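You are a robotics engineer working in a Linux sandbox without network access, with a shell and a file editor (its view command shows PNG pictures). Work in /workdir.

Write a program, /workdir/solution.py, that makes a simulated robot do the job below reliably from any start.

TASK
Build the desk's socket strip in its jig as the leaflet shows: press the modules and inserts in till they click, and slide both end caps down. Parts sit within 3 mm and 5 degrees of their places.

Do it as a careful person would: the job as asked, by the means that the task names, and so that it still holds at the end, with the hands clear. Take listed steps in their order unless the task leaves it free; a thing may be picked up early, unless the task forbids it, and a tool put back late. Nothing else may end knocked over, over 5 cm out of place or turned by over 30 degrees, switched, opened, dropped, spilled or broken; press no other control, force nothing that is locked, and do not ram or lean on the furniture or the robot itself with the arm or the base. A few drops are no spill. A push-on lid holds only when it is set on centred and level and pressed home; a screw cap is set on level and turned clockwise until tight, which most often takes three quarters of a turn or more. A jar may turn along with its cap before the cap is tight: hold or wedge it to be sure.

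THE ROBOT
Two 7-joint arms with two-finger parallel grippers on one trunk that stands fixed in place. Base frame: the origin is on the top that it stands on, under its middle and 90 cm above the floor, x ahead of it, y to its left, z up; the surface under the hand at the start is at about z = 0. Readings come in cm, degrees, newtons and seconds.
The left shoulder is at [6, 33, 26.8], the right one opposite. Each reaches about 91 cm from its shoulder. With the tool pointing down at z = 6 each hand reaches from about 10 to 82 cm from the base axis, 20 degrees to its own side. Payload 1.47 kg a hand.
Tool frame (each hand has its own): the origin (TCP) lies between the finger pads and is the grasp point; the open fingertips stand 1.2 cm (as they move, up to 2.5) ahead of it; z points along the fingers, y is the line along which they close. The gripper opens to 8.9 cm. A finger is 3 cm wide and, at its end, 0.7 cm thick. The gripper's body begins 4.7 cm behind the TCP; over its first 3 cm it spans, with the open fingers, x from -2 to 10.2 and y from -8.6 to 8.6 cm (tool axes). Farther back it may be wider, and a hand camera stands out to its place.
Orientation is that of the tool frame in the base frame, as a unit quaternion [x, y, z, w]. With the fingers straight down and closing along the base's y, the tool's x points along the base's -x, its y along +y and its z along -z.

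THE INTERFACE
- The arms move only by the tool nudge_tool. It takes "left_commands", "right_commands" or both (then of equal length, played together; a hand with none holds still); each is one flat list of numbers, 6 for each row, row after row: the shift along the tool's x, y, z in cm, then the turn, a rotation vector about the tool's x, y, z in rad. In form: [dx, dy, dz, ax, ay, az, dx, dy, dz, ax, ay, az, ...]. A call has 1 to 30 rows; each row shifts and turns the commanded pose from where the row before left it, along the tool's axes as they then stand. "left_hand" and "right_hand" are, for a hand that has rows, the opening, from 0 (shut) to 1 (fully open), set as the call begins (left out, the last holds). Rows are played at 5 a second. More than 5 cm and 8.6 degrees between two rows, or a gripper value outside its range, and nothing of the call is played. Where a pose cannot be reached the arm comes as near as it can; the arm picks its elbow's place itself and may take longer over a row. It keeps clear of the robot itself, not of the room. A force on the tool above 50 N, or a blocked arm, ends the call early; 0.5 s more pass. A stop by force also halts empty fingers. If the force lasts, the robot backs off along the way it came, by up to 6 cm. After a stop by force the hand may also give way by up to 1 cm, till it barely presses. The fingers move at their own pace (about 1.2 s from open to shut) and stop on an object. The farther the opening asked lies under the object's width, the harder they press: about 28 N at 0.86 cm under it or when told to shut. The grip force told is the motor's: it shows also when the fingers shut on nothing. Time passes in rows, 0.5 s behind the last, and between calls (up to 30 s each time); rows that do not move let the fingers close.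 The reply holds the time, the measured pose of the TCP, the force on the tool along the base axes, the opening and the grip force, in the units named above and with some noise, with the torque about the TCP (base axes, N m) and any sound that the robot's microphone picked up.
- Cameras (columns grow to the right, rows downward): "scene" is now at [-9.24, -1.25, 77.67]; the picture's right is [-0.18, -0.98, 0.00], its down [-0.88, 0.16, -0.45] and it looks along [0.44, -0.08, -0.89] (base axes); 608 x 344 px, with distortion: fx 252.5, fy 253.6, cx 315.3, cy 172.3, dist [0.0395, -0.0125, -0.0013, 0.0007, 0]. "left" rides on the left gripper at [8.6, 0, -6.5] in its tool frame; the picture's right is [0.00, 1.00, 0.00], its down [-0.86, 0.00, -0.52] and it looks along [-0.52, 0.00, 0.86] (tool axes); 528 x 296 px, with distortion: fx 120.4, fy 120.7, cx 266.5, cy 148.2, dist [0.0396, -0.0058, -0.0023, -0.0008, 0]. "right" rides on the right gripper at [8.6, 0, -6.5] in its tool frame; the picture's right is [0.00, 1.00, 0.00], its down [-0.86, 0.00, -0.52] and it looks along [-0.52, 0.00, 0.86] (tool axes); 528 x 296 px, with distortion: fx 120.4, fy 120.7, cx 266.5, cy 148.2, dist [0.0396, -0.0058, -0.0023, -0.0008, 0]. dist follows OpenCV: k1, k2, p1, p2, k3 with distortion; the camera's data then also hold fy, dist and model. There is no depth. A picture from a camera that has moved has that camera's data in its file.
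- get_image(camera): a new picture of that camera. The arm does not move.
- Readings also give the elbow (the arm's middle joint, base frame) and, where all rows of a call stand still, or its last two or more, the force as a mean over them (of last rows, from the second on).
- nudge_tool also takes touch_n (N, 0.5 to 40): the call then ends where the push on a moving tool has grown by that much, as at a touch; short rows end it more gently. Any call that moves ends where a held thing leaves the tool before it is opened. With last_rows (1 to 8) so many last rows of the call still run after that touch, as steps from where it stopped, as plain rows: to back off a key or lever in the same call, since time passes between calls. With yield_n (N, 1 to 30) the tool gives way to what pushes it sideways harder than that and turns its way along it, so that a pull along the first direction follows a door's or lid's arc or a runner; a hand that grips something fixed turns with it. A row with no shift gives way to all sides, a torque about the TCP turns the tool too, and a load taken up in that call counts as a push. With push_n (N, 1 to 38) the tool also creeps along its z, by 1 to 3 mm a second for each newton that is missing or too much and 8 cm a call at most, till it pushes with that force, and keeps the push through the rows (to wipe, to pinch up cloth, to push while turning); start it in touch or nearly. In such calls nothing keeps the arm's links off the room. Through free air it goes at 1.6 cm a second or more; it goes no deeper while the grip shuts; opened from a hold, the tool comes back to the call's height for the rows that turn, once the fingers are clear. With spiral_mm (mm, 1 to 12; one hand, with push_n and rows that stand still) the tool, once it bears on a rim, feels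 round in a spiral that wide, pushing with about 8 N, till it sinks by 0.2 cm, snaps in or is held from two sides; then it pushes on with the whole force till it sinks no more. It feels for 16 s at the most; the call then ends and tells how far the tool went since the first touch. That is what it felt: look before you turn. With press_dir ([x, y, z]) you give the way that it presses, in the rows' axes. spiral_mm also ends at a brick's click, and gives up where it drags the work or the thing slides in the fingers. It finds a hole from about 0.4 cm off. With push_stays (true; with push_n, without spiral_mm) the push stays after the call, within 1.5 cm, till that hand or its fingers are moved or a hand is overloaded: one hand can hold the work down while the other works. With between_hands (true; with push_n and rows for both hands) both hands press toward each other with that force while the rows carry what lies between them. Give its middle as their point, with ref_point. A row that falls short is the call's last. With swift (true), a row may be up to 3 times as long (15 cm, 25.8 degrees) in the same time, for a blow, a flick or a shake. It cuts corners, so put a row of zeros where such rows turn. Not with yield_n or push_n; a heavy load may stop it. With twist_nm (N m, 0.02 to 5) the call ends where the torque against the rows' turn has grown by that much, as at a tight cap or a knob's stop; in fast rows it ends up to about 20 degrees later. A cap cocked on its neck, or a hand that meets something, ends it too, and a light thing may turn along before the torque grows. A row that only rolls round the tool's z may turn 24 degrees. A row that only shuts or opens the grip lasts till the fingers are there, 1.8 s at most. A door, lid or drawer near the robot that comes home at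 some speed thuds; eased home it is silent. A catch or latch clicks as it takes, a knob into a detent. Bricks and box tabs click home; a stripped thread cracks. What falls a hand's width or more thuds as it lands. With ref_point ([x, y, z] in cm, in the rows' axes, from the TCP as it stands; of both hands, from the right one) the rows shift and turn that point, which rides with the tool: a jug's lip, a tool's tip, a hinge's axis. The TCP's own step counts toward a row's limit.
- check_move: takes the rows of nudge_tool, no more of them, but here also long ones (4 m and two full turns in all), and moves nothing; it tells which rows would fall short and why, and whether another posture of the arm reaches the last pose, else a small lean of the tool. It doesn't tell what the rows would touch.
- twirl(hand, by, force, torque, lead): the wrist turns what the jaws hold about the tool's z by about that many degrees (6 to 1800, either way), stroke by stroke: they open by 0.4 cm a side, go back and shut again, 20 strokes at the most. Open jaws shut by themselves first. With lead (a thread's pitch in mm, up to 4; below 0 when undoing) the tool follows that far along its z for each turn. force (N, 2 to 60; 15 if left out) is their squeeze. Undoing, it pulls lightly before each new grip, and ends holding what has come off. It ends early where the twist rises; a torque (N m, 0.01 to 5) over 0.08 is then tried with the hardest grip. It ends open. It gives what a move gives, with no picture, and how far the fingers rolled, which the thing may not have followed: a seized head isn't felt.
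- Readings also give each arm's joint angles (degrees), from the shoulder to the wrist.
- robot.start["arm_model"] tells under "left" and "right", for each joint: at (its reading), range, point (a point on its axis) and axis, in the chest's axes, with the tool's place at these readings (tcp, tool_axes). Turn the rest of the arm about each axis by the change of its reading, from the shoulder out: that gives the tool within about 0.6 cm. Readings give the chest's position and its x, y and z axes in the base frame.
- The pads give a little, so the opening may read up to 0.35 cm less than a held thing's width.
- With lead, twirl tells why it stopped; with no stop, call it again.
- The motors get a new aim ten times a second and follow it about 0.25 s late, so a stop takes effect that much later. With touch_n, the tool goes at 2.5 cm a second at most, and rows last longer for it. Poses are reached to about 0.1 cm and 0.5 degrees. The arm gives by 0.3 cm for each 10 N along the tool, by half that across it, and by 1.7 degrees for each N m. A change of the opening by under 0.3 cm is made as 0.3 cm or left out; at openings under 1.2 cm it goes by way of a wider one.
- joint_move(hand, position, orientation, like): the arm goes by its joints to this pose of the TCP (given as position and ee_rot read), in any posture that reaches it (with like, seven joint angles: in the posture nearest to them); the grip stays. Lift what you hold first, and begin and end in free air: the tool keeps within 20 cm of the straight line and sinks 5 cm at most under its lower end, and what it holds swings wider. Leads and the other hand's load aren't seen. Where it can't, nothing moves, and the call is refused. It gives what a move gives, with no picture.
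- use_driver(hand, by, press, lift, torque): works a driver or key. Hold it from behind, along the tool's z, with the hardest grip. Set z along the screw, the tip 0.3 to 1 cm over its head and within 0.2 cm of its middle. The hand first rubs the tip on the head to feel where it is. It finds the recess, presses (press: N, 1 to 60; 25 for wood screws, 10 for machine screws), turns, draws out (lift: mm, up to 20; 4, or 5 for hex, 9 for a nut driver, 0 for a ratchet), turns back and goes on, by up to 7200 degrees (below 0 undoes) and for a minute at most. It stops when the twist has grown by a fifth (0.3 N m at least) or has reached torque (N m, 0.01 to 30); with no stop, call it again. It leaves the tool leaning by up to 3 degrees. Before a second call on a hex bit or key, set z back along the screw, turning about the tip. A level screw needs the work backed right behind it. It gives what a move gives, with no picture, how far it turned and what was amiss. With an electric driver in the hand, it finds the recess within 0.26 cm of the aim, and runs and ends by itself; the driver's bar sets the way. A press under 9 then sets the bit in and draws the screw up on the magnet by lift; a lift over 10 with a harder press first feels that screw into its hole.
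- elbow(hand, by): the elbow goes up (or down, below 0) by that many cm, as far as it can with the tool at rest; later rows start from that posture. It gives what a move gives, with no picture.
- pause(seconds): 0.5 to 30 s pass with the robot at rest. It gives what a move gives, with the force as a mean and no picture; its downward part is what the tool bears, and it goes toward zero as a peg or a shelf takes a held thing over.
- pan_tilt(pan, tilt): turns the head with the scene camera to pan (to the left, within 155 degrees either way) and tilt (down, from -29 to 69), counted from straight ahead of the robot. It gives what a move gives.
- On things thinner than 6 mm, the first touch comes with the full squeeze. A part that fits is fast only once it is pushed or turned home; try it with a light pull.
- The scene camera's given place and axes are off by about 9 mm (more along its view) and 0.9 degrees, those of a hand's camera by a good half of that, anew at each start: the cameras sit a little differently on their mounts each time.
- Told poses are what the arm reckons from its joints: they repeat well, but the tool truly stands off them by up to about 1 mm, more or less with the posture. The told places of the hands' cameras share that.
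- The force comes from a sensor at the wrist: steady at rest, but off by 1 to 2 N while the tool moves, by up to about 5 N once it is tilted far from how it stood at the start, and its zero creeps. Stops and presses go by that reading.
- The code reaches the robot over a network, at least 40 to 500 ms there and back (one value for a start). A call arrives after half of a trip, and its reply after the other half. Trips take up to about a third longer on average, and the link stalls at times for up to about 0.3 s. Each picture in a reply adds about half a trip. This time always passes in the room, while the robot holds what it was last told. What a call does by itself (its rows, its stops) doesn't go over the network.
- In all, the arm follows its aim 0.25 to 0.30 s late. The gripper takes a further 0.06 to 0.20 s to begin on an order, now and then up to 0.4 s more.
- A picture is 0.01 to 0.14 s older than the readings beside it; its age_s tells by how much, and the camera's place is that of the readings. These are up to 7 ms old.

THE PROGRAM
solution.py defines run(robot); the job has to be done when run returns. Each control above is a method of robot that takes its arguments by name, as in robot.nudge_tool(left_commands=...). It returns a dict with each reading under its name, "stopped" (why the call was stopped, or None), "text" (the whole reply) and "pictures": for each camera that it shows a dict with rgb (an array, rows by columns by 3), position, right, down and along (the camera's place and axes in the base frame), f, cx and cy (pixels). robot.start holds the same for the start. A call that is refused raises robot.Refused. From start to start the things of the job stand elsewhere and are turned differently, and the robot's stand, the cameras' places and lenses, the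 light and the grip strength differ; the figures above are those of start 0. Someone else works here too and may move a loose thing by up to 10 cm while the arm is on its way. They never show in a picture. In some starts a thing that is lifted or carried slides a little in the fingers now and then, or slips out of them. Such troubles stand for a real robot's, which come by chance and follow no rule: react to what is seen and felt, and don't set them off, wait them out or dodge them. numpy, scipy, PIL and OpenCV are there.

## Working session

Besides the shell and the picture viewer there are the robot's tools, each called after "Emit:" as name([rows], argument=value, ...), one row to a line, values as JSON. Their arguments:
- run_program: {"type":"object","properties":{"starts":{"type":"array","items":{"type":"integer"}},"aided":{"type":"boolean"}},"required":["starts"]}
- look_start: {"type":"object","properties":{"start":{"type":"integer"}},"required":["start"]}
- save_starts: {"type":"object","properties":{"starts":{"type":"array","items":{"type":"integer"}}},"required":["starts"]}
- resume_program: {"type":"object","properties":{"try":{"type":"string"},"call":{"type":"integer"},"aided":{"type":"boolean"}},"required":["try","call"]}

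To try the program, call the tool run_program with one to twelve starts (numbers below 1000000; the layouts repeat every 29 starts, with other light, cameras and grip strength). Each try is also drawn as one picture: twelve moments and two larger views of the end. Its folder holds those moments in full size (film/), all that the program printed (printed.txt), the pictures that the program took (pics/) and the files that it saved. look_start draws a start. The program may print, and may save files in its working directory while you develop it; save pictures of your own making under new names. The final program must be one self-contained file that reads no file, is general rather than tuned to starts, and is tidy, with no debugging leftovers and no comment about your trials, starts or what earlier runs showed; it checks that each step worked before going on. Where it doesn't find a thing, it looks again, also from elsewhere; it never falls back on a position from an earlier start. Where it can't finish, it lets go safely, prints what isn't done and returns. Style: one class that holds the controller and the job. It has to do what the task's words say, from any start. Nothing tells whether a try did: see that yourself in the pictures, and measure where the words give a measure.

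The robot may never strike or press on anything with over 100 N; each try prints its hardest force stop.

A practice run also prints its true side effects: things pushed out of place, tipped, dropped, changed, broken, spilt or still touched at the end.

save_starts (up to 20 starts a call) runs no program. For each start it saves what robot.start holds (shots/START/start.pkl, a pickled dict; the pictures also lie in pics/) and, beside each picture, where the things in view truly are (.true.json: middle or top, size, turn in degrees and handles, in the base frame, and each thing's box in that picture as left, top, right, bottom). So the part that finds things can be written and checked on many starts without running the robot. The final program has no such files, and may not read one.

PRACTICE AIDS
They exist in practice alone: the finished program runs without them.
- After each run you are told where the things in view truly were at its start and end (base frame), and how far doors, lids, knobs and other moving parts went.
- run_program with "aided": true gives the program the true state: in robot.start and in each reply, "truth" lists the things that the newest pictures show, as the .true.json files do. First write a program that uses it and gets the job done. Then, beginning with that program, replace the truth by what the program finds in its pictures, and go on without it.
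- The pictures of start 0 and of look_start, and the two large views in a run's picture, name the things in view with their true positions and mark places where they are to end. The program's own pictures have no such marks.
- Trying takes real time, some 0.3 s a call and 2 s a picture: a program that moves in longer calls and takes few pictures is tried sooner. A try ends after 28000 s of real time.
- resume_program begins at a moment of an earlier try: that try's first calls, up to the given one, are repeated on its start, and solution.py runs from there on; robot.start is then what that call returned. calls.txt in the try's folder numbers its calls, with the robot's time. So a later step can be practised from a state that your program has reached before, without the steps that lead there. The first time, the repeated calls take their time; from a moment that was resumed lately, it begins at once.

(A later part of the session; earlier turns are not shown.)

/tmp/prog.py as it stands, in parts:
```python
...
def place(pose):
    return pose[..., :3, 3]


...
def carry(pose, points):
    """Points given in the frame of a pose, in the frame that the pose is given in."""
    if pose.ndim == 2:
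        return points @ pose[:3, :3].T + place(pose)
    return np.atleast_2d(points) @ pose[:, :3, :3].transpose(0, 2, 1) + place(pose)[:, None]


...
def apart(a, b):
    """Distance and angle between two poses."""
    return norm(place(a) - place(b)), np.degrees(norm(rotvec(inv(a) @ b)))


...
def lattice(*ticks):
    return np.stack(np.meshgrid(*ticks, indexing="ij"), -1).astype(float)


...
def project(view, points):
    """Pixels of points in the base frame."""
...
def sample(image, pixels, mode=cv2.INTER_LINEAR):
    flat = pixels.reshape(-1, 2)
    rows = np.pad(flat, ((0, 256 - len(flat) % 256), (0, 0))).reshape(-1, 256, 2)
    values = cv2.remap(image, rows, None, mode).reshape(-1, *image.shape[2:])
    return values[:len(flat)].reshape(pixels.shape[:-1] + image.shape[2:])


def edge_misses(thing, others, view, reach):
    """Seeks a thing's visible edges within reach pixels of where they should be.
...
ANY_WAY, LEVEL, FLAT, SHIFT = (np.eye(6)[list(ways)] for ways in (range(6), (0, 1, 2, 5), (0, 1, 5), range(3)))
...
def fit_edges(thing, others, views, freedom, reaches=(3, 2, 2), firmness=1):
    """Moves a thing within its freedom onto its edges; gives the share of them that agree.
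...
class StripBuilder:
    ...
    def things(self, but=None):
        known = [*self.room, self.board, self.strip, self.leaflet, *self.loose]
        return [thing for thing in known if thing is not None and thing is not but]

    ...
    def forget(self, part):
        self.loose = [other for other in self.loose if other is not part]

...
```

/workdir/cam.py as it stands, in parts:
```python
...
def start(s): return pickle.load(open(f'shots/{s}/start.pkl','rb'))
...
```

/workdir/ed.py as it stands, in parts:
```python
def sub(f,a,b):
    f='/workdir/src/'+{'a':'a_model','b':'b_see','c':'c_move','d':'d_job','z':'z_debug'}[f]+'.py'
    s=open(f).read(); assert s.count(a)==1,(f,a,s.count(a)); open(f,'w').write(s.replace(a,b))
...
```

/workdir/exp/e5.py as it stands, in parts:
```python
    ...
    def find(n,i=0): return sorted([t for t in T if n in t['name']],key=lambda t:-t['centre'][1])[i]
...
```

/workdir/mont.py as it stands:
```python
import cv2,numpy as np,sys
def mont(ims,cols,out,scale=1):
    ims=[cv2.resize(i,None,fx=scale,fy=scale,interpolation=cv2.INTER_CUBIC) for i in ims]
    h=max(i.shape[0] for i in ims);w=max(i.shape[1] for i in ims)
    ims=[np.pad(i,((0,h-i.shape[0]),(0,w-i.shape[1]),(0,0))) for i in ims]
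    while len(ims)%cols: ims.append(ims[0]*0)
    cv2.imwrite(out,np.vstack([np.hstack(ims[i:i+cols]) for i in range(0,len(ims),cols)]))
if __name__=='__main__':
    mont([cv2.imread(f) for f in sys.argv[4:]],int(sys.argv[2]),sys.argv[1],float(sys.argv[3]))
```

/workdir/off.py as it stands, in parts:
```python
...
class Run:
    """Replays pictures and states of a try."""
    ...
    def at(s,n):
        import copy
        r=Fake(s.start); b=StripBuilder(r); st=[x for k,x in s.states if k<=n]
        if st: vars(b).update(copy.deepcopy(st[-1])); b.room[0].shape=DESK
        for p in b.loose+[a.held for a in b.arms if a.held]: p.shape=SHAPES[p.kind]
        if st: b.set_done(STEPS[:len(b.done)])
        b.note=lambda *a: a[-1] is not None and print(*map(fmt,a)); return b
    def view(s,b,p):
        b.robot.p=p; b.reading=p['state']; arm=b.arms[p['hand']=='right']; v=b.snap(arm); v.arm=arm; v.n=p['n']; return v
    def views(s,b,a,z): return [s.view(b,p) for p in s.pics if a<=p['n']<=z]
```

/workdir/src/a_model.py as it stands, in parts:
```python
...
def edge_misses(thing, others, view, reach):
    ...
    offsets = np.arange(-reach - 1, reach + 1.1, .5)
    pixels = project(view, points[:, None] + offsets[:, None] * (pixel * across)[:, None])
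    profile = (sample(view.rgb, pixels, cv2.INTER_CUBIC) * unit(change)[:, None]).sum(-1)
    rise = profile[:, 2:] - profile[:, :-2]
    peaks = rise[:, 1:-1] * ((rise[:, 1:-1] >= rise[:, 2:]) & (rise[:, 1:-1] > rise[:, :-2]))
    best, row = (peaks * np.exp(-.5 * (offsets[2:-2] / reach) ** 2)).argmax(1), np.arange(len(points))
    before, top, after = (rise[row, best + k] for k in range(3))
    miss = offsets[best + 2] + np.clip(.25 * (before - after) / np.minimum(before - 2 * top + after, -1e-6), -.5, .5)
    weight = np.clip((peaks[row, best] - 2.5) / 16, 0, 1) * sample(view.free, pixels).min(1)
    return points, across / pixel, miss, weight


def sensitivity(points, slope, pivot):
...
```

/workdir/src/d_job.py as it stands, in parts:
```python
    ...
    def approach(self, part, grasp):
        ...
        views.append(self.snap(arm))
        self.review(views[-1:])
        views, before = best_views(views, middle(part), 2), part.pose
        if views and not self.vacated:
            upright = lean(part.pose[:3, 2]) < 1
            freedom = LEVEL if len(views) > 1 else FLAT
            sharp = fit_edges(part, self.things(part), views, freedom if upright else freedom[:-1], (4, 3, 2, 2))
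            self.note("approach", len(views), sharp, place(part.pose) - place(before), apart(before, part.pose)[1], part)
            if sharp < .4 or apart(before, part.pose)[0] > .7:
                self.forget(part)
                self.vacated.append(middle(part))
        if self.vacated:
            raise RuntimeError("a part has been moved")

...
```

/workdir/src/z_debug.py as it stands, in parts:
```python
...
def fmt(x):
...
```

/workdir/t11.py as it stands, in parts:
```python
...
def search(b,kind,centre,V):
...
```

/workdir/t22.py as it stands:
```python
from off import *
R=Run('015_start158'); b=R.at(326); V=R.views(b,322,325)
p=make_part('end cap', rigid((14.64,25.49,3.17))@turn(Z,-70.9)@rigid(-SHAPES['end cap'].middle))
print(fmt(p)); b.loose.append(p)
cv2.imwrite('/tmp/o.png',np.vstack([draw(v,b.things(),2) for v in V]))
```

View /tmp/o.png

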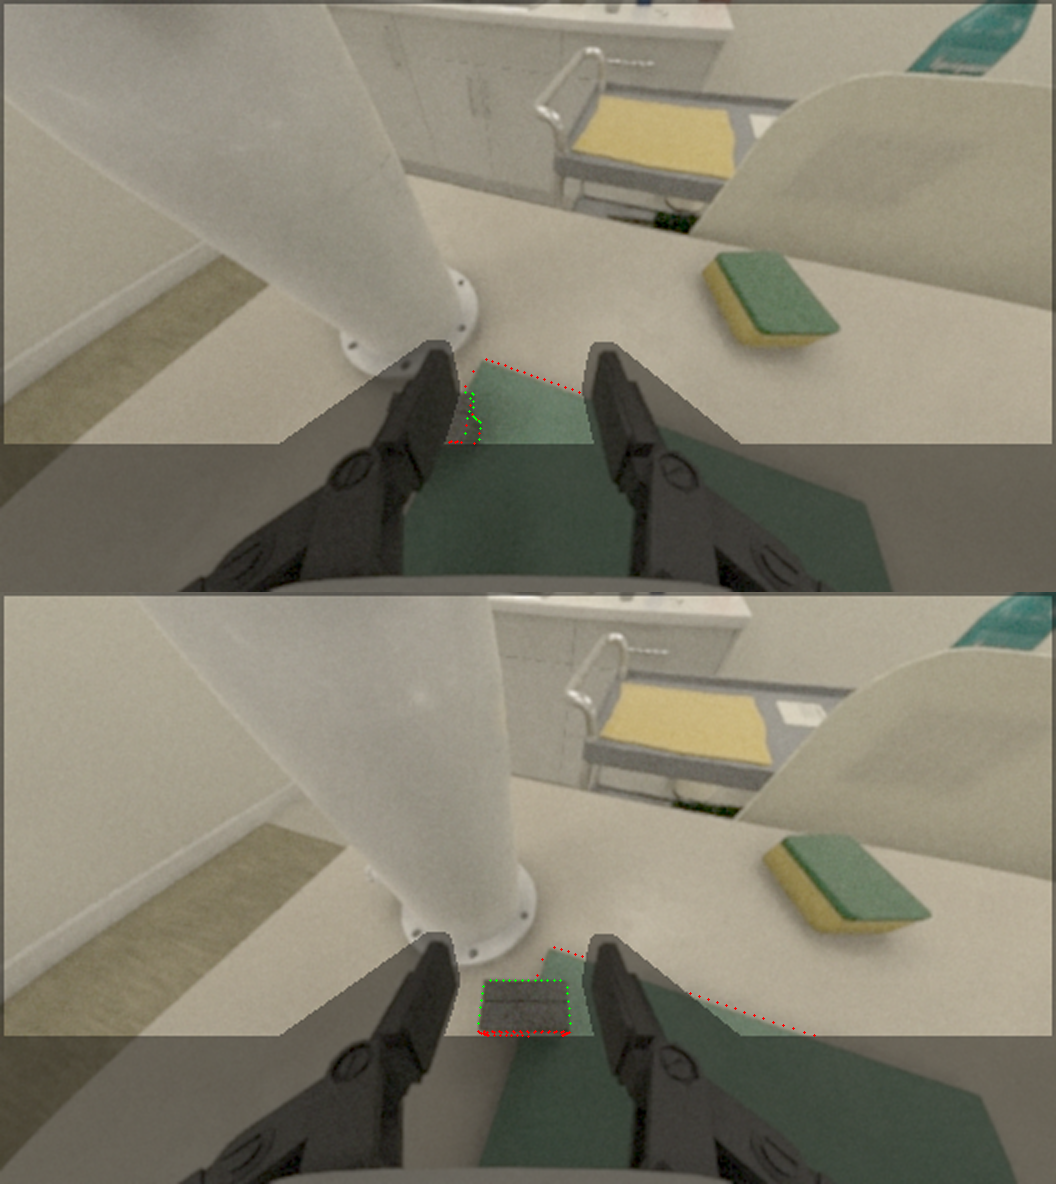

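```bash
cd /workdir && for r in 015_start165 015_start166; do n=$(grep -n "not properly" runs/$r/log.txt | head -1 | cut -d: -f1); sed -n "$((n-20)),$((n+4))p" runs/$r/log.txt | cut -c1-220; echo; done; grep -h groove runs/01[45]*/log.txt
```

```text
  .413 t676.6 joint l [33.22, -15.46, 9.76] F[0.3, 0.2, -0.1] w8.87/0.1   
  .414 pic 97
  .415 t679.0 joint l [27.54, -15.35, 9.73] F[0.2, -0.1, 0.1] w8.87/0.0   
  .416 pic 98
[ 31.43 -17.02   2.9 ] -0.10 1.87 end cap [ 31.46 -16.96   2.14] yaw 19.5 lean 85 g/a 4.4 su 0.98 sh 0.92
part end cap [ 31.46 -16.96   2.14] yaw 19.5 lean 85 g/a 4.4 su 0.98 sh 0.92
move end cap [ 31.46 -16.96   2.14] yaw 19.5 lean 85 g/a 4.4 su 0.98 sh 0.92 left axis 1 cost 3.5/0.0 tip [-0.54  0.   -0.75] z [-0.91  0.   -0.42] to [ 31.43 -17.02   5.32] up [0. 0. 1.]
  .417 t682.0 nudge l [27.58, -15.35, 9.69] F[0.2, 0.1, -0.1] w6.48/0.0 {'left_hand': 0.73}  
  .418 t687.6 joint l [41.25, -13.47, 11.82] F[0.4, -0.6, -0.2] w6.48/0.1   
  .419 pic 99
  .420 t689.1 joint l [29.25, -17.75, 10.84] F[0.5, -0.7, -0.3] w6.48/0.0   
  .421 pic 100
approach 1 1.00 [-0.01 -0.02  0.  ] 0.00 end cap [ 31.45 -16.98   2.14] yaw 19.5 lean 85 g/a 4.4 su 0.98 sh 0.92
  .423 t693.1 nudge l [29.3, -17.75, 4.29] F[0.6, -0.3, -0.2] w6.48/0.1 {'touch_n': 4}  
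  .424 t694.7 nudge l [29.28, -17.72, 3.9] F[0.5, -0.6, -0.2] w6.48/0.0 {'touch_n': 4}  
  .425 t696.7 nudge l [29.28, -17.72, 3.86] F[0.4, -0.4, -0.3] w5.2/27.8 {'left_hand': 0.0}  
  .426 pic 101
  .427 t700.7 nudge l [29.28, -17.75, 11.19] F[0.5, -0.8, -0.6] w5.2/27.8 {'touch_n': 18}  
  .428 t702.4 joint l [29.58, -5.77, 23.21] F[0.5, -0.5, -0.7] w5.2/27.2   
  .429 t704.0 joint l [28.29, -5.33, 18.07] F[0.8, 0.4, -2.0] w2.0/1.6  stopped (left hand): the held thing left the tool; the commanded pose is now the measured  ['heard: thud']
SETBACK the end cap is not properly between the fingers
  .430 t705.0 nudge l [28.17, -5.55, 18.36] F[0.0, -0.2, 0.0] w0.0/22.9 {'left_hand': 0.0}  
===== end cap call 430 cpu 27.90 missing {'end cap': 1}
study [28.17 -5.55 18.36]
  .431 t707.8 nudge l [28.17, -5.56, 18.35] F[0.4, -0.3, -0.3] w8.87/0.0 {'left_hand': 1.0}  

  .216 t345.2 joint r [34.19, 18.16, 9.81] F[0.2, 0.5, -0.2] w8.89/0.0   
  .217 pic 54
  .218 t347.7 joint r [31.54, 17.38, 9.89] F[-0.2, 0.5, 0.3] w8.89/0.1   
  .219 pic 55
  .220 t350.2 joint r [31.56, 14.74, 9.89] F[0.3, 0.3, -0.1] w8.89/0.0   
  .221 pic 56
[33.48 16.04  2.9 ] -0.01 1.75 charging module [33.36 16.09  1.89] yaw 99.5 lean 89 g/a 4.0 su 0.97 sh 0.92
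part charging module [33.36 16.09  1.89] yaw 99.5 lean 89 g/a 4.0 su 0.97 sh 0.92
move charging module [33.36 16.09  1.89] yaw 99.5 lean 89 g/a 4.0 su 0.97 sh 0.92 right axis 1 cost 4.2/0.0 tip [ 0.08 -0.   -1.75] z [ 0.91 -0.   -0.42] to [33.48 16.04  4.95] up [0. 0. 1.]
  .222 t352.7 nudge r [31.56, 14.75, 9.87] F[0.3, 0.1, 0.1] w6.27/0.0 {'right_hand': 0.71}  
  .223 t356.0 joint r [35.2, 5.71, 11.94] F[0.3, 0.4, 0.0] w6.27/0.1   
  .224 pic 57
  .225 t358.5 joint r [33.18, 17.33, 10.92] F[0.1, 0.6, 0.2] w6.27/0.1   
  .226 pic 58
approach 1 0.95 [-0.03  0.03  0.  ] 0.00 charging module [33.34 16.12  1.89] yaw 99.5 lean 89 g/a 4.0 su 0.97 sh 0.92
  .228 t362.4 nudge r [33.18, 17.36, 4.47] F[0.2, 0.7, -0.1] w6.27/0.0 {'touch_n': 4}  
  .229 t363.9 nudge r [33.13, 17.33, 3.89] F[0.0, 0.7, 0.0] w6.27/0.2 {'touch_n': 4}  
  .230 t365.9 nudge r [33.13, 17.33, 3.9] F[0.3, 0.9, 0.4] w4.86/27.3 {'right_hand': 0.0}  
  .231 pic 59
  .232 t369.8 nudge r [33.16, 17.23, 11.26] F[0.2, 0.2, -0.4] w1.63/1.5 {'touch_n': 18} stopped in row 4 (right hand): the held thing left the tool; the commanded pose is now the 
SETBACK the charging module is not properly between the fingers
  .233 t370.7 nudge r [33.18, 17.26, 11.27] F[0.0, 0.4, 0.2] w0.0/22.6 {'right_hand': 0.0}  
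  .234 t371.8 nudge r [33.15, 17.25, 14.89] F[0.1, 0.6, -0.2] w0.0/22.6   
===== charging module call 234 cpu 18.02 missing {'charging module': 1}
study [33.18 17.26 11.27]

groove True 0.03
groove True 0.03
groove True 0.17
groove True 0.02
groove True 0.23
groove True 0.10
groove True 0.11
groove True 0.23
groove True 0.05
groove True 0.04
```

```bash
cd /workdir && cat runs/015_start165/printed.txt; cat runs/015_start166/printed.txt; ls runs/015_start165; cat ed.py
```

```text
The socket strip is built.
real 1222 cpu 35
The socket strip is built.
real 1103 cpu 30
calls.txt
film
film.png
log.txt
pics
pics.pkl
printed.txt
solution.py
start.pkl
states.pkl
def sub(f,a,b):
    f='/workdir/src/'+{'a':'a_model','b':'b_see','c':'c_move','d':'d_job','z':'z_debug'}[f]+'.py'
    s=open(f).read(); assert s.count(a)==1,(f,a,s.count(a)); open(f,'w').write(s.replace(a,b))
def fun(f,name,new):
    import re
    f='/workdir/src/'+{'a':'a_model','b':'b_see','c':'c_move','d':'d_job','z':'z_debug'}[f]+'.py'
    L=open(f).read().split('\n'); i=[k for k,l in enumerate(L) if re.match(r' *def '+name+r'\(',l)]; assert len(i)==1,(name,i); i=i[0]
    ind=len(L[i])-len(L[i].lstrip()); j=i+1
    while j<len(L) and (not L[j].strip() or len(L[j])-len(L[j].lstrip())>ind): j+=1
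    while not L[j-1].strip(): j-=1
    L[i:j]=new.strip('\n').split('\n') if new else []
    open(f,'w').write('\n'.join(L))
```

```bash
cd /workdir && cat > t23.py <<'E'
import glob,re
from collections import Counter
tot=Counter()
for f in sorted(glob.glob('runs/0*/log.txt')):
    last=None; k=0; chaos=False; ev=[]
    for l in open(f):
        if l.startswith(('fit','move')): last=l; chaos=False
        if "_hand': 0.0}" in l and last and re.search(r'w[1-9]\.\d+/[23]',l) and not chaos and last!='x':
            k+=1; tot[last[:3]]+=1; cur=last; last='x'
        if l.startswith('CHAOS'): chaos=True
        if 'left the tool' in l and not chaos: ev.append(('OUT',k,re.sub(' +',' ',cur[:22]+cur[cur.find('tip'):][:50]),l.split()[1:3]))
        if l.startswith('SLID') and not chaos: ev.append(('slid',k,l[5:].strip()))
    print(f[5:-8],k,*ev,sep='  ')
print(tot)
E
python3 t23.py | cut -c1-330
```

```text
008_start18  2  ('OUT', 2, 'fit right axis 1 cost tip [-0.55 0. -1.8 ] z [ 0. 0. -1.]\n', ['t178.1', 'nudge'])
008_start26  14  ('OUT', 5, 'fit left axis 1 cost 1tip [ 0. -0. -1.8] z [ 0. -0. -1.]\n', ['t276.1', 'nudge'])  ('OUT', 7, 'fit left axis 1 cost 0tip [ 0. -0. -1.8] z [ 0. -0. -1.]\n', ['t363.4', 'nudge'])  ('OUT', 14, 'fit right axis 1 cost tip [ 0. -0. -1.8] z [ 0. -0. -1.]\n', ['t701.4', 'nudge'])
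009_start16  11  ('OUT', 7, 'fit right axis 1 cost tip [ 0. -0. -1.8] z [ 0. -0. -1.]\n', ['t423.1', 'nudge'])  ('slid', 11, '0.86 51.01')
009_start18  11  ('OUT', 2, 'fit right axis 1 cost tip [-0.55 0. -1.8 ] z [ 0. 0. -1.]\n', ['t181.3', 'nudge'])  ('slid', 4, '0.40 0.60')  ('slid', 6, '0.43 46.07')  ('slid', 6, '0.54 41.79')  ('slid', 6, '0.12 5.42')  ('OUT', 6, 'fit right axis 1 cost tip [ 0.55 0. -1.8 ] z [ 0. 0. -1.]\n', ['t423.9', 'nudge'])  ('OUT', 7, 'fit
009_start19  16  ('OUT', 9, 'fit right axis 1 cost tip [ 0. 0. -1.8] z [ 0. 0. -1.]\n', ['t472.8', 'nudge'])
009_start2  6  ('slid', 6, '0.48 40.10')  ('OUT', 6, 'fit left axis 1 cost 0tip [-0.55 -0. -1.8 ] z [ 0. -0. -1.]\n', ['t379.0', 'nudge'])
009_start22  13  ('slid', 9, '0.39 41.59')
009_start5  24  ('slid', 1, '0.24 28.73')  ('slid', 1, '0.13 15.76')  ('slid', 2, '0.27 41.86')  ('slid', 2, '0.36 43.60')  ('slid', 3, '0.26 45.22')  ('slid', 3, '0.70 50.84')  ('slid', 4, '0.25 43.36')  ('slid', 4, '0.89 48.67')  ('slid', 5, '0.27 43.92')  ('slid', 5, '0.77 49.46')  ('slid', 6, '0.25 38.83')  ('slid', 6, '0.32
010_start12  13  ('OUT', 1, 'fit right axis 1 cost tip [ 0. 0. -1.8] z [ 0. 0. -1.]\n', ['t122.1', 'nudge'])
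010_start16  11  ('OUT', 1, 'fit right axis 1 cost tip [ 0. 0. -1.8] z [ 0. 0. -1.]\n', ['t121.9', 'nudge'])  ('OUT', 3, 'fit right axis 1 cost tip [ 0. -0. -1.8] z [ 0. -0. -1.]\n', ['t215.5', 'nudge'])  ('OUT', 7, 'fit right axis 1 cost tip [ 0. 0. -1.8] z [ 0. 0. -1.]\n', ['t437.0', 'nudge'])
010_start2  13  ('OUT', 7, 'fit left axis 1 cost 0tip [ 0. -0. -1.8] z [ 0. -0. -1.]\n', ['t366.9', 'nudge'])
010_start22  13
010_start3  14  ('OUT', 2, 'fit right axis 1 cost tip [ 0.55 -0. -1.8 ] z [ 0. -0. -1.]\n', ['t178.2', 'nudge'])  ('OUT', 3, 'fit right axis 1 cost tip [ 0. 0. -1.8] z [ 0. 0. -1.]\n', ['t231.8', 'nudge'])  ('OUT', 4, 'fit right axis 1 cost tip [ 0. 0. -1.8] z [ 0. 0. -1.]\n', ['t286.5', 'nudge'])  ('OUT', 5, 'fit right axis 1 c
010_start5  13  ('OUT', 7, 'fit left axis 1 cost 2tip [ 0.27 0. -1.77] z [ 0.21 0. -0.98]\n', ['t423.4', 'nudge'])
011_start11  1
011_start13  1
011_start4  5  ('OUT', 4, 'fit right axis 1 cost tip [ 0. -0. -1.8] z [ 0. -0. -1.]\n', ['t259.7', 'nudge'])
011_start6  1
011_start7  7
011_start9  4
012_start116  12  ('slid', 2, '[  0.35 -14.32]')  ('slid', 3, '[-0.4  0. ]')  ('OUT', 3, 'fit right axis 1 cost tip [ 0.55 0. -1.8 ] z [ 0. 0. -1.]\n', ['t227.1', 'nudge'])  ('OUT', 8, 'fit left axis 1 cost 3tip [-0.55 -0. -1.68] z [-0.42 -0. -0.91]\n', ['t533.8', 'nudge'])
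012_start117  11  ('OUT', 2, 'fit right axis 1 cost tip [-0.55 -0. -1.8 ] z [ 0. -0. -1.]\n', ['t200.7', 'nudge'])
012_start120  11  ('OUT', 7, 'fit right axis 1 cost tip [ 0. 0. -1.8] z [ 0. 0. -1.]\n', ['t358.2', 'nudge'])
012_start122  12  ('OUT', 7, 'fit left axis 1 cost 0tip [ 0. 0. -1.8] z [ 0. 0. -1.]\n', ['t425.3', 'nudge'])
012_start123  11  ('OUT', 7, 'fit right axis 1 cost tip [ 0. 0. -1.8] z [ 0. 0. -1.]\n', ['t374.8', 'nudge'])
012_start124  12  ('OUT', 2, 'fit right axis 1 cost tip [-0.55 0. -1.1 ] z [ 0. 0. -1.]\n', ['t143.8', 'nudge'])  ('OUT', 6, 'fit right axis 1 cost tip [-0.55 -0. -1.8 ] z [ 0. -0. -1.]\n', ['t330.0', 'nudge'])
012_start125  12  ('OUT', 6, 'fit right axis 1 cost tip [-0.55 -0. -1.8 ] z [ 0. -0. -1.]\n', ['t321.3', 'nudge'])  ('OUT', 8, 'fit right axis 1 cost tip [ 0. -0. -1.8] z [ 0. -0. -1.]\n', ['t407.1', 'nudge'])
012_start126  14  ('OUT', 8, 'fit left axis 1 cost 0tip [ 0. 0. -1.8] z [ 0. 0. -1.]\n', ['t443.6', 'nudge'])
012_start127  11  ('OUT', 6, 'fit right axis 1 cost tip [-0.55 0. -1.8 ] z [ 0. 0. -1.]\n', ['t326.6', 'nudge'])
012_start129  13  ('OUT', 7, 'fit left axis 1 cost 0tip [ 0. -0. -1.8] z [ 0. -0. -1.]\n', ['t450.8', 'nudge'])
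012_start130  12  ('OUT', 7, 'fit right axis 1 cost tip [ 0. 0. -1.8] z [ 0. 0. -1.]\n', ['t361.4', 'nudge'])
012_start131  11  ('OUT', 2, 'fit right axis 1 cost tip [ 0.55 -0. -1.8 ] z [ 0. -0. -1.]\n', ['t160.9', 'nudge'])  ('OUT', 7, 'fit right axis 1 cost tip [ 0. -0. -1.8] z [ 0. -0. -1.]\n', ['t410.1', 'nudge'])
013_start133  14
013_start136  7
013_start137  35  ('OUT', 5, 'fit left axis 1 cost 0tip [ 0.55 -0. -1.8 ] z [ 0. -0. -1.]\n', ['t286.9', 'nudge'])  ('OUT', 7, 'fit left axis 1 cost 0tip [ 0. -0. -1.8] z [ 0. -0. -1.]\n', ['t517.0', 'nudge'])  ('slid', 8, '[-0.45  0.  ]')  ('slid', 12, '[-0.4  0. ]')  ('OUT', 20, 'fit right axis 1 cost tip [-0.55 -0. -1.8 ] z [
013_start139  23  ('OUT', 4, 'fit left axis 1 cost 0tip [-0.55 -0. -1.8 ] z [ 0. -0. -1.]\n', ['t279.6', 'joint'])  ('OUT', 11, 'fit left axis 1 cost 0tip [-0.55 -0. -1.8 ] z [ 0. -0. -1.]\n', ['t656.5', 'nudge'])  ('OUT', 12, 'fit left axis 1 cost 0tip [ 0. -0. -1.8] z [ 0. -0. -1.]\n', ['t703.5', 'nudge'])  ('slid', 16, '[-1.2
013_start140  18  ('OUT', 6, 'fit right axis 1 cost tip [ 0. -0. -1.8] z [ 0. -0. -1.]\n', ['t281.8', 'nudge'])  ('slid', 11, '[-0.45  0.  ]')  ('OUT', 11, 'fit right axis 1 cost tip [ 0.55 0. -1.8 ] z [ 0. 0. -1.]\n', ['t509.8', 'nudge'])  ('OUT', 12, 'fit left axis 1 cost 0tip [ 0. 0. -1.8] z [ 0. 0. -1.]\n', ['t566.5', 'nudge
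013_start141  22  ('OUT', 10, 'fit left axis 1 cost 0tip [-0.55 -0. -1.8 ] z [ 0. -0. -1.]\n', ['t570.2', 'nudge'])  ('slid', 12, '[ 0.45 -3.58]')  ('OUT', 13, 'fit left axis 1 cost 0tip [ 0. -0. -1.8] z [ 0. -0. -1.]\n', ['t718.9', 'nudge'])  ('slid', 21, '[-0.45  3.58]')
013_start143  21  ('OUT', 11, 'fit right axis 1 cost tip [-0.55 0. -1.8 ] z [ 0. 0. -1.]\n', ['t608.9', 'nudge'])  ('OUT', 12, 'fit left axis 1 cost 1tip [ 0. 0. -1.8] z [ 0. 0. -1.]\n', ['t658.5', 'nudge'])  ('slid', 20, '[-0.95  0.  ]')
013_start144  23
015_start155  14  ('OUT', 8, 'fit left axis 1 cost 0tip [ 0. -0. -1.8] z [ 0. -0. -1.]\n', ['t478.7', 'nudge'])
015_start158  9  ('OUT', 6, 'fit right axis 1 cost tip [-0.55 -0. -1.8 ] z [ 0. -0. -1.]\n', ['t321.3', 'nudge'])  ('OUT', 7, 'fit left axis 1 cost 0tip [ 0. -0. -1.8] z [ 0. -0. -1.]\n', ['t372.6', 'nudge'])
015_start162  13  ('OUT', 6, 'fit right axis 1 cost tip [ 0.55 0. -1.8 ] z [ 0. 0. -1.]\n', ['t321.0', 'nudge'])  ('OUT', 7, 'fit left axis 1 cost 1tip [-0.27 0. -1.77] z [-0.21 0. -0.98]\n', ['t378.6', 'nudge'])
015_start165  15  ('slid', 2, '[0.4 0. ]')  ('OUT', 6, 'fit right axis 1 cost tip [-0.55 0. -1.8 ] z [ 0. 0. -1.]\n', ['t360.9', 'nudge'])  ('OUT', 7, 'fit right axis 1 cost tip [ 0.27 0. -1.77] z [ 0.21 0. -0.98]\n', ['t437.9', 'nudge'])  ('OUT', 12, 'move end cap [ 31.46 -tip [-0.54 0. -0.75] z [-0.91 0. -0.42] to [', ['t704.0
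015_start166  14  ('OUT', 7, 'move charging module [tip [ 0.08 -0. -1.75] z [ 0.91 -0. -0.42] to [', ['t369.8', 'nudge'])
015_start194  13  ('slid', 3, '[-0.6  0. ]')
Counter({'fit': 486, 'mov': 90})
```

```bash
cd /workdir && for r in 012_start117 012_start120 015_start162; do grep -B5 -A4 "left the tool" runs/$r/log.txt | cut -c1-200 | head -12; echo; done; grep -h -B1 "not properly" runs/0{09,10,11,12,15}*/log.txt | grep -v "^--"| cut -c1-200
```

```text
pressed 7 1.07 0
  .94 t196.7 nudge r [21.55, 13.45, 8.8] F[-3.0, -7.5, 20.4] w3.33/3.9 {'push_n': 20}  
pressed 20 0.93 0
  .95 t199.4 nudge r [21.49, 13.37, 7.86] F[-0.5, -1.6, 16.0] w3.25/1.8 {'push_n': 20}  ['heard: snap']
pressed 20 -0.01 1
  .96 t200.7 nudge r [21.48, 13.01, 9.65] F[-0.6, -0.5, -0.2] w3.15/0.1  stopped in row 2 (right hand): the held thing left the tool; the commanded pose is now the 
  .97 t202.0 nudge r [21.47, 12.95, 10.66] F[0.0, -0.6, 0.1] w3.15/0.1   
===== white mains module call 97 cpu 11.83 missing {}
part white mains module [39.36 22.25  3.  ] yaw 123.7 lean 0 g/a 3.2 su 0.95 sh 0.96
fit right axis 1 cost 0.1/0.1 tip [ 0.  -0.  -1.8] z [ 0. -0. -1.]

  .237 t352.8 nudge r [26.5, -20.56, 9.12] F[-0.3, -0.2, 0.1] w3.18/0.1 {'touch_n': 4} stopped in row 8 (right hand): the force on the tool changed by as much as was asked; the  
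  .238 t355.0 nudge r [26.57, -20.6, 9.07] F[-2.1, 0.2, 7.1] w3.26/1.3 {'push_n': 7}  
pressed 7 1.18 0
  .239 t357.2 nudge r [26.61, -20.56, 7.84] F[-5.9, -4.9, 20.1] w3.4/5.0 {'push_n': 20}  ['heard: snap']
pressed 20 -0.05 1
  .240 t358.2 nudge r [26.46, -20.67, 9.6] F[0.0, 0.5, 0.3] w3.18/0.0  stopped in row 2 (right hand): the held thing left the tool; the commanded pose is now the 
  .241 t359.0 nudge r [26.46, -20.7, 10.69] F[-0.6, 0.2, -0.1] w3.18/0.0   
===== network insert call 241 cpu 18.76 missing {}
part network insert [ 27.65 -26.45   2.02] yaw 170.3 lean 0 g/a 2.9 su 0.84 sh 0.84
fit right axis 1 cost 6.3/6.7 tip [ 0.   0.  -0.4] z [ 0.42  0.   -0.91]

  .216 t315.7 nudge r [26.5, -7.29, 9.13] F[0.0, -0.3, -0.3] w3.17/0.0 {'touch_n': 4} stopped in row 8 (right hand): the force on the tool changed by as much as was asked; the  
  .217 t317.9 nudge r [26.55, -7.26, 8.99] F[-1.0, -0.9, 6.6] w3.17/0.3 {'push_n': 7}  
pressed 7 1.08 0
  .218 t320.1 nudge r [26.62, -7.24, 7.85] F[-3.9, -4.2, 20.4] w3.28/3.6 {'push_n': 20}  ['heard: snap']
pressed 20 -0.06 1
  .219 t321.0 nudge r [26.5, -7.38, 9.38] F[0.0, -0.4, -0.2] w3.17/0.1  stopped in row 2 (right hand): the held thing left the tool; the commanded pose is now the 
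  .220 t321.9 nudge r [26.48, -7.36, 10.71] F[0.2, 0.1, -0.1] w3.17/0.1   
===== network module call 220 cpu 17.29 missing {}
study [ 18.53 -18.39   2.8 ]
  .221 t325.2 joint r [19.95, -57.27, 36.05] F[0.0, 0.0, -0.2] w3.17/0.0   
--
  .254 t372.5 nudge l [26.5, -10.63, 9.45] F[0.0, 0.0, -0.1] w3.2/0.0 {'touch_n': 4} stopped in row 7 (left hand): the force on the tool changed by as much as was asked; the c 

  .227 t375.1 nudge r [33.43, -21.03, 8.79] F[0.0, 0.1, 0.0] w3.41/1.4 {'touch_n': 18} stopped in row 2 (right hand): the held thing left the tool; the commanded pose is now the 
SETBACK the switch module is not properly between the fingers
  .445 t715.0 joint l [31.28, -16.98, 12.2] F[0.0, 0.4, 0.0] w4.32/1.3   
SETBACK the white mains module is not properly between the fingers
  .446 t715.8 joint l [31.27, -17.02, 12.21] F[-0.3, 0.2, 0.4] w0.0/8.1  stopped (left hand): the held thing left the tool; the commanded pose is now the measured  
SETBACK the white mains module is not properly between the fingers
CHAOS lies [21.7, 13.3, 6.7] 91.00 0
SETBACK the switch module is not properly between the fingers
CHAOS lies [23.6, 12.5, 6.7] 85.00 0
SETBACK the switch module is not properly between the fingers
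CHAOS lies [18.6, -2.5, 1.7] -8.00 87
SETBACK the switch module is not properly between the fingers
CHAOS lies [26.5, -7.8, 4.7] 86.00 82
SETBACK the fuse module is not properly between the fingers
CHAOS lies [0.4, 24.9, 1.1] -26.00 88
SETBACK the switch module is not properly between the fingers
CHAOS lies [20.6, 10.2, 6.3] -75.00 18
SETBACK the white mains module is not properly between the fingers
CHAOS lies [21.2, -5.1, 4.6] -175.00 87
SETBACK the charging module is not properly between the fingers
CHAOS lies [11.4, 3.5, 1.1] 179.00 88
SETBACK the switch module is not properly between the fingers
CHAOS lies [24.9, 1.5, 5.3] 11.00 93
SETBACK the fuse module is not properly between the fingers
  .429 t704.0 joint l [28.29, -5.33, 18.07] F[0.8, 0.4, -2.0] w2.0/1.6  stopped (left hand): the held thing left the tool; the commanded pose is now the measured  ['heard: thud']
SETBACK the end cap is not properly between the fingers
  .232 t369.8 nudge r [33.16, 17.23, 11.26] F[0.2, 0.2, -0.4] w1.63/1.5 {'touch_n': 18} stopped in row 4 (right hand): the held thing left the tool; the commanded pose is now the 
SETBACK the charging module is not properly between the fingers
```

```bash
cd /workdir && python3 - <<'E'
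from ed import *
sub('a',"""    weight = np.clip((peaks[row, best] - 2.5) / 16, 0, 1) * sample(view.free, pixels).min(1)
    return points, across / pixel, miss, weight
""","""    weight = np.clip((peaks[row, best] - 2.5) / 16, 0, 1)
    clear = sample(view.free, pixels).all(1)
    return points[clear], (across / pixel)[clear], miss[clear], weight[clear]
""")
sub('d',"""            if sharp < .4 or apart(before, part.pose)[0] > .7:
                self.forget(part)
""","""            if sharp < .4 or apart(before, part.pose)[0] > .7:
                self.failed.append((arm, hover))
                self.forget(part)
""")
E
cat >> t22.py <<'E'
print(fit_edges(p,b.things(p),V[-1:],FLAT,(4,3,2,2)), fmt(p), len(edge_misses(p,b.things(p),V[-1],2)[0]))
E
python3 t22.py; cat t13.py; cat t12.py | head -50
```

```text
end cap [14.64 25.49  3.17] yaw -70.9 lean 0
1.0 end cap [14.64 25.49  3.17] yaw -70.9 lean 0 24
from off import *
for name in sys.argv[1:]:
    R=Run(name); n=R.states[0][0]; b=R.at(n); V=[v for v in R.views(b,0,n)][1:]; t=time.time(); print('##',name,len(V))
    old=b.loose; b.loose=[]; pr=b.note; b.note=lambda *a:0; b.detect(V)
    print('  redetect missing',dict(b.missing()),len(b.loose),'max shift',max(min([norm(middle(p)-middle(q)) for q in b.loose if same(p,q)]+[9]) for p in old).round(2),'min area',min(p.area/7/p.shape.radius**2 for p in b.loose).round(2))
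    b.loose=old
    for kind in ['switch module','fuse module','white mains module','charging module','end cap']:
        for W in (V[:9],):
            k=len(b.loose); b.detect_fallen(W,kind)
            if len(b.loose)>k: print('  FALSE',fmt(b.loose[-1]),b.loose[-1].area/7/b.loose[-1].shape.radius**2); b.loose.pop()
    print('  ',round(time.time()-t))
from off import *
CASES=[('011_start4',184,195,(26.5,-7.8,4.7),82),('011_start7',257,268,(21.2,-5.1,4.6),87),('011_start9',153,164,(24.9,1.5,5.3),93),('011_start11',61,72,(21.7,13.3,6.7),0),('011_start13',61,72,(23.6,12.5,6.7),0),('009_start2',237,250,(26.4,-2.8,5.1),60),('008_start18',96,106,0,0),
('011_start4',227,243,0,0),('011_start7',300,317,0,0),('011_start9',176,192,0,0),('011_start11',103,120,0,0),('011_start13',104,121,0,0)]
for name,a,z,c,tilt in CASES:
    R=Run(name); b=R.at(a); V=R.views(b,a,z); t=time.time(); print('##',name,c,tilt,dict(b.missing()),len(V))
    b.take_stock(V); print('   missing',dict(b.missing()),round(time.time()-t))
```

```bash
cd /workdir && (python3 t12.py 2>&1 | grep -E "^##|missing|yaw" | cut -c1-170 > /tmp/t12.txt &) ; timeout 560 python3 t13.py 015_start155 015_start158 015_start162 015_start165 015_start166 012_start116 012_start120 012_start122 010_start22 010_start5; cat /tmp/t12.txt
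```

```text
## 015_start155 18
  redetect missing {} 11 max shift 0.0 min area 1.4
   54
## 015_start158 18
  redetect missing {} 11 max shift 0.02 min area 1.24
   42
## 015_start162 18
  redetect missing {} 11 max shift 0.0 min area 1.42
   51
## 015_start165 18
  redetect missing {} 11 max shift 0.02 min area 1.2
   37
## 015_start166 18
  redetect missing {} 11 max shift 0.0 min area 1.31
   58
## 012_start116 18
  redetect missing {} 11 max shift 0.0 min area 1.1
   55
## 012_start120 18
  redetect missing {} 11 max shift 0.0 min area 1.45
   52
## 012_start122 18
  redetect missing {} 11 max shift 0.0 min area 1.4
   64
## 010_start22 18
  redetect missing {} 11 max shift 0.0 min area 1.31
   48
## 010_start5 18
  redetect missing {'charging module': 1} 10 max shift 0.01 min area 1.4
   50
## 011_start4 (26.5, -7.8, 4.7) 82 {'fuse module': 1} 6
[26.18 -7.47  5.29] 0.04 1.00 fuse module [26.65 -7.74  4.79] yaw -161.7 lean 82 g/a 1.6 su 0.87 sh 0.56
   missing {} 2
## 011_start7 (21.2, -5.1, 4.6) 87 {'charging module': 1} 6
[21.27 -4.96  4.57] 0.03 1.72 charging module [21.26 -5.04  4.58] yaw -91.8 lean 88 g/a 1.5 su 0.97 sh 0.71
   missing {} 2
## 011_start9 (24.9, 1.5, 5.3) 93 {'fuse module': 1} 6
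[24.61  1.74  5.38] -0.02 1.62 fuse module [24.83  1.51  5.39] yaw -63.1 lean 93 g/a 2.5 su 0.97 sh 0.75
   missing {} 3
## 011_start11 (21.7, 13.3, 6.7) 0 {'switch module': 1} 6
[21.93 13.13  5.91] -0.10 1.59 switch module [21.62 13.3   6.78] yaw -88.9 lean 0 g/a 1.4 su 0.91 sh 0.65
   missing {} 3
## 011_start13 (23.6, 12.5, 6.7) 0 {'switch module': 1} 6
[23.26 12.49  5.68] -0.09 1.43 switch module [23.74 12.43  6.76] yaw -94.9 lean 0 g/a 1.7 su 0.90 sh 0.71
   missing {} 3
## 009_start2 (26.4, -2.8, 5.1) 60 {'charging module': 1} 6
[26.48 -3.79  5.06] 0.06 1.65 charging module [26.45 -2.76  5.12] yaw 89.0 lean 72 g/a 1.6 su 0.92 sh 0.66
   missing {} 2
## 008_start18 0 0 {'fuse module': 1} 5
[26.14 13.67  4.96] 0.05 1.08 fuse module [26.56 14.19  4.52] yaw -89.4 lean 0 g/a 1.6 su 0.90 sh 0.76
   missing {} 3
## 011_start4 0 0 {'fuse module': 1} 9
[26.4  -8.    4.94] 0.00 1.34 fuse module [26.6  -7.78  4.81] yaw -163.5 lean 83 g/a 2.2 su 0.95 sh 0.61
   missing {} 3
## 011_start7 0 0 {'charging module': 1} 9
[21.46 -4.71  5.01] -0.00 1.39 charging module [21.29 -5.05  4.63] yaw -91.4 lean 88 g/a 1.5 su 0.96 sh 0.72
   missing {} 2
## 011_start9 0 0 {'fuse module': 1} 9
[24.29  1.9   5.32] 0.01 1.76 fuse module [24.81  1.53  5.38] yaw -63.1 lean 93 g/a 2.7 su 0.96 sh 0.73
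   missing {} 3
## 011_start11 0 0 {'switch module': 1} 9
[21.93 13.57  4.9 ] -0.05 1.58 switch module [21.02 13.04  6.73] yaw 88.1 lean 0 g/a 0.7 su 0.88 sh 0.81
   missing {} 6
## 011_start13 0 0 {'switch module': 1} 9
[23.44 11.84  5.81] -0.07 1.52 switch module [23.14 11.83  6.75] yaw 86.0 lean 0 g/a 2.0 su 0.91 sh 0.75
   missing {} 3
```

```bash
cd /workdir && ls runs | tr '\n' ' '; cat > t24.py <<'E'
from off import *
import re
seen={}
for d in sorted(glob.glob('runs/0*/states.pkl')):
    name=d.split('/')[1]; L=int(re.search(r'start(\d+)',name)[1])%29; seen[L]=name
ims=[]
for L,name in sorted(seen.items()):
    try:
        R=Run(name); n=R.states[0][0]; b=R.at(n); V=R.views(b,0,n)[1:]
    except Exception as e: print(name,e); continue
    pts=carry(b.leaflet.pose,lattice([0],np.arange(21,-21,-.1),np.arange(29,0,-.1))[0].transpose(1,0,2))
    best=max(V,key=lambda v:(sample(v.free,project(v,pts)).mean()>.9)/norm(place(v.pose)-pts.mean((0,1)))+sample(v.free,project(v,pts)).mean()*.01)
    im=sample(best.rgb,project(best,pts),cv2.INTER_CUBIC); im=np.clip(im/np.percentile(im,90)*240,0,255).astype(np.uint8)[:,:,::-1].copy()
    cv2.putText(im,str(L),(3,20),0,.7,(0,0,255),2); ims.append(im)
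while len(ims)%4: ims.append(ims[0]*0)
cv2.imwrite('/tmp/o.png',np.vstack([np.hstack(ims[i:i+4]) for i in range(0,len(ims),4)])); print(sorted(seen))
E
python3 t24.py
```

```text
003_start0 004_start25 005_start10 005_start19 006_start1 006_start12 006_start16 006_start17 006_start19 006_start2 006_start21 006_start22 006_start24 006_start26 006_start3 006_start5 007_start18 007_start25 008_start18 008_start26 009_start16 009_start18 009_start19 009_start2 009_start22 009_start5 010_start12 010_start16 010_start2 010_start22 010_start3 010_start5 011_start11 011_start13 011_start4 011_start6 011_start7 011_start9 012_start116 012_start117 012_start120 012_start122 012_start123 012_start124 012_start125 012_start126 012_start127 012_start129 012_start130 012_start131 013_start133 013_start136 013_start137 013_start139 013_start140 013_start141 013_start143 013_start144 014_start15 014_start25 014_start27 015_start155 015_start158 015_start162 015_start165 015_start166 015_start194 [0, 1, 2, 3, 4, 5, 6, 7, 8, 9, 10, 11, 12, 13, 14, 15, 16, 17, 18, 19, 20, 21, 22, 23, 24, 25, 26, 27, 28]
```

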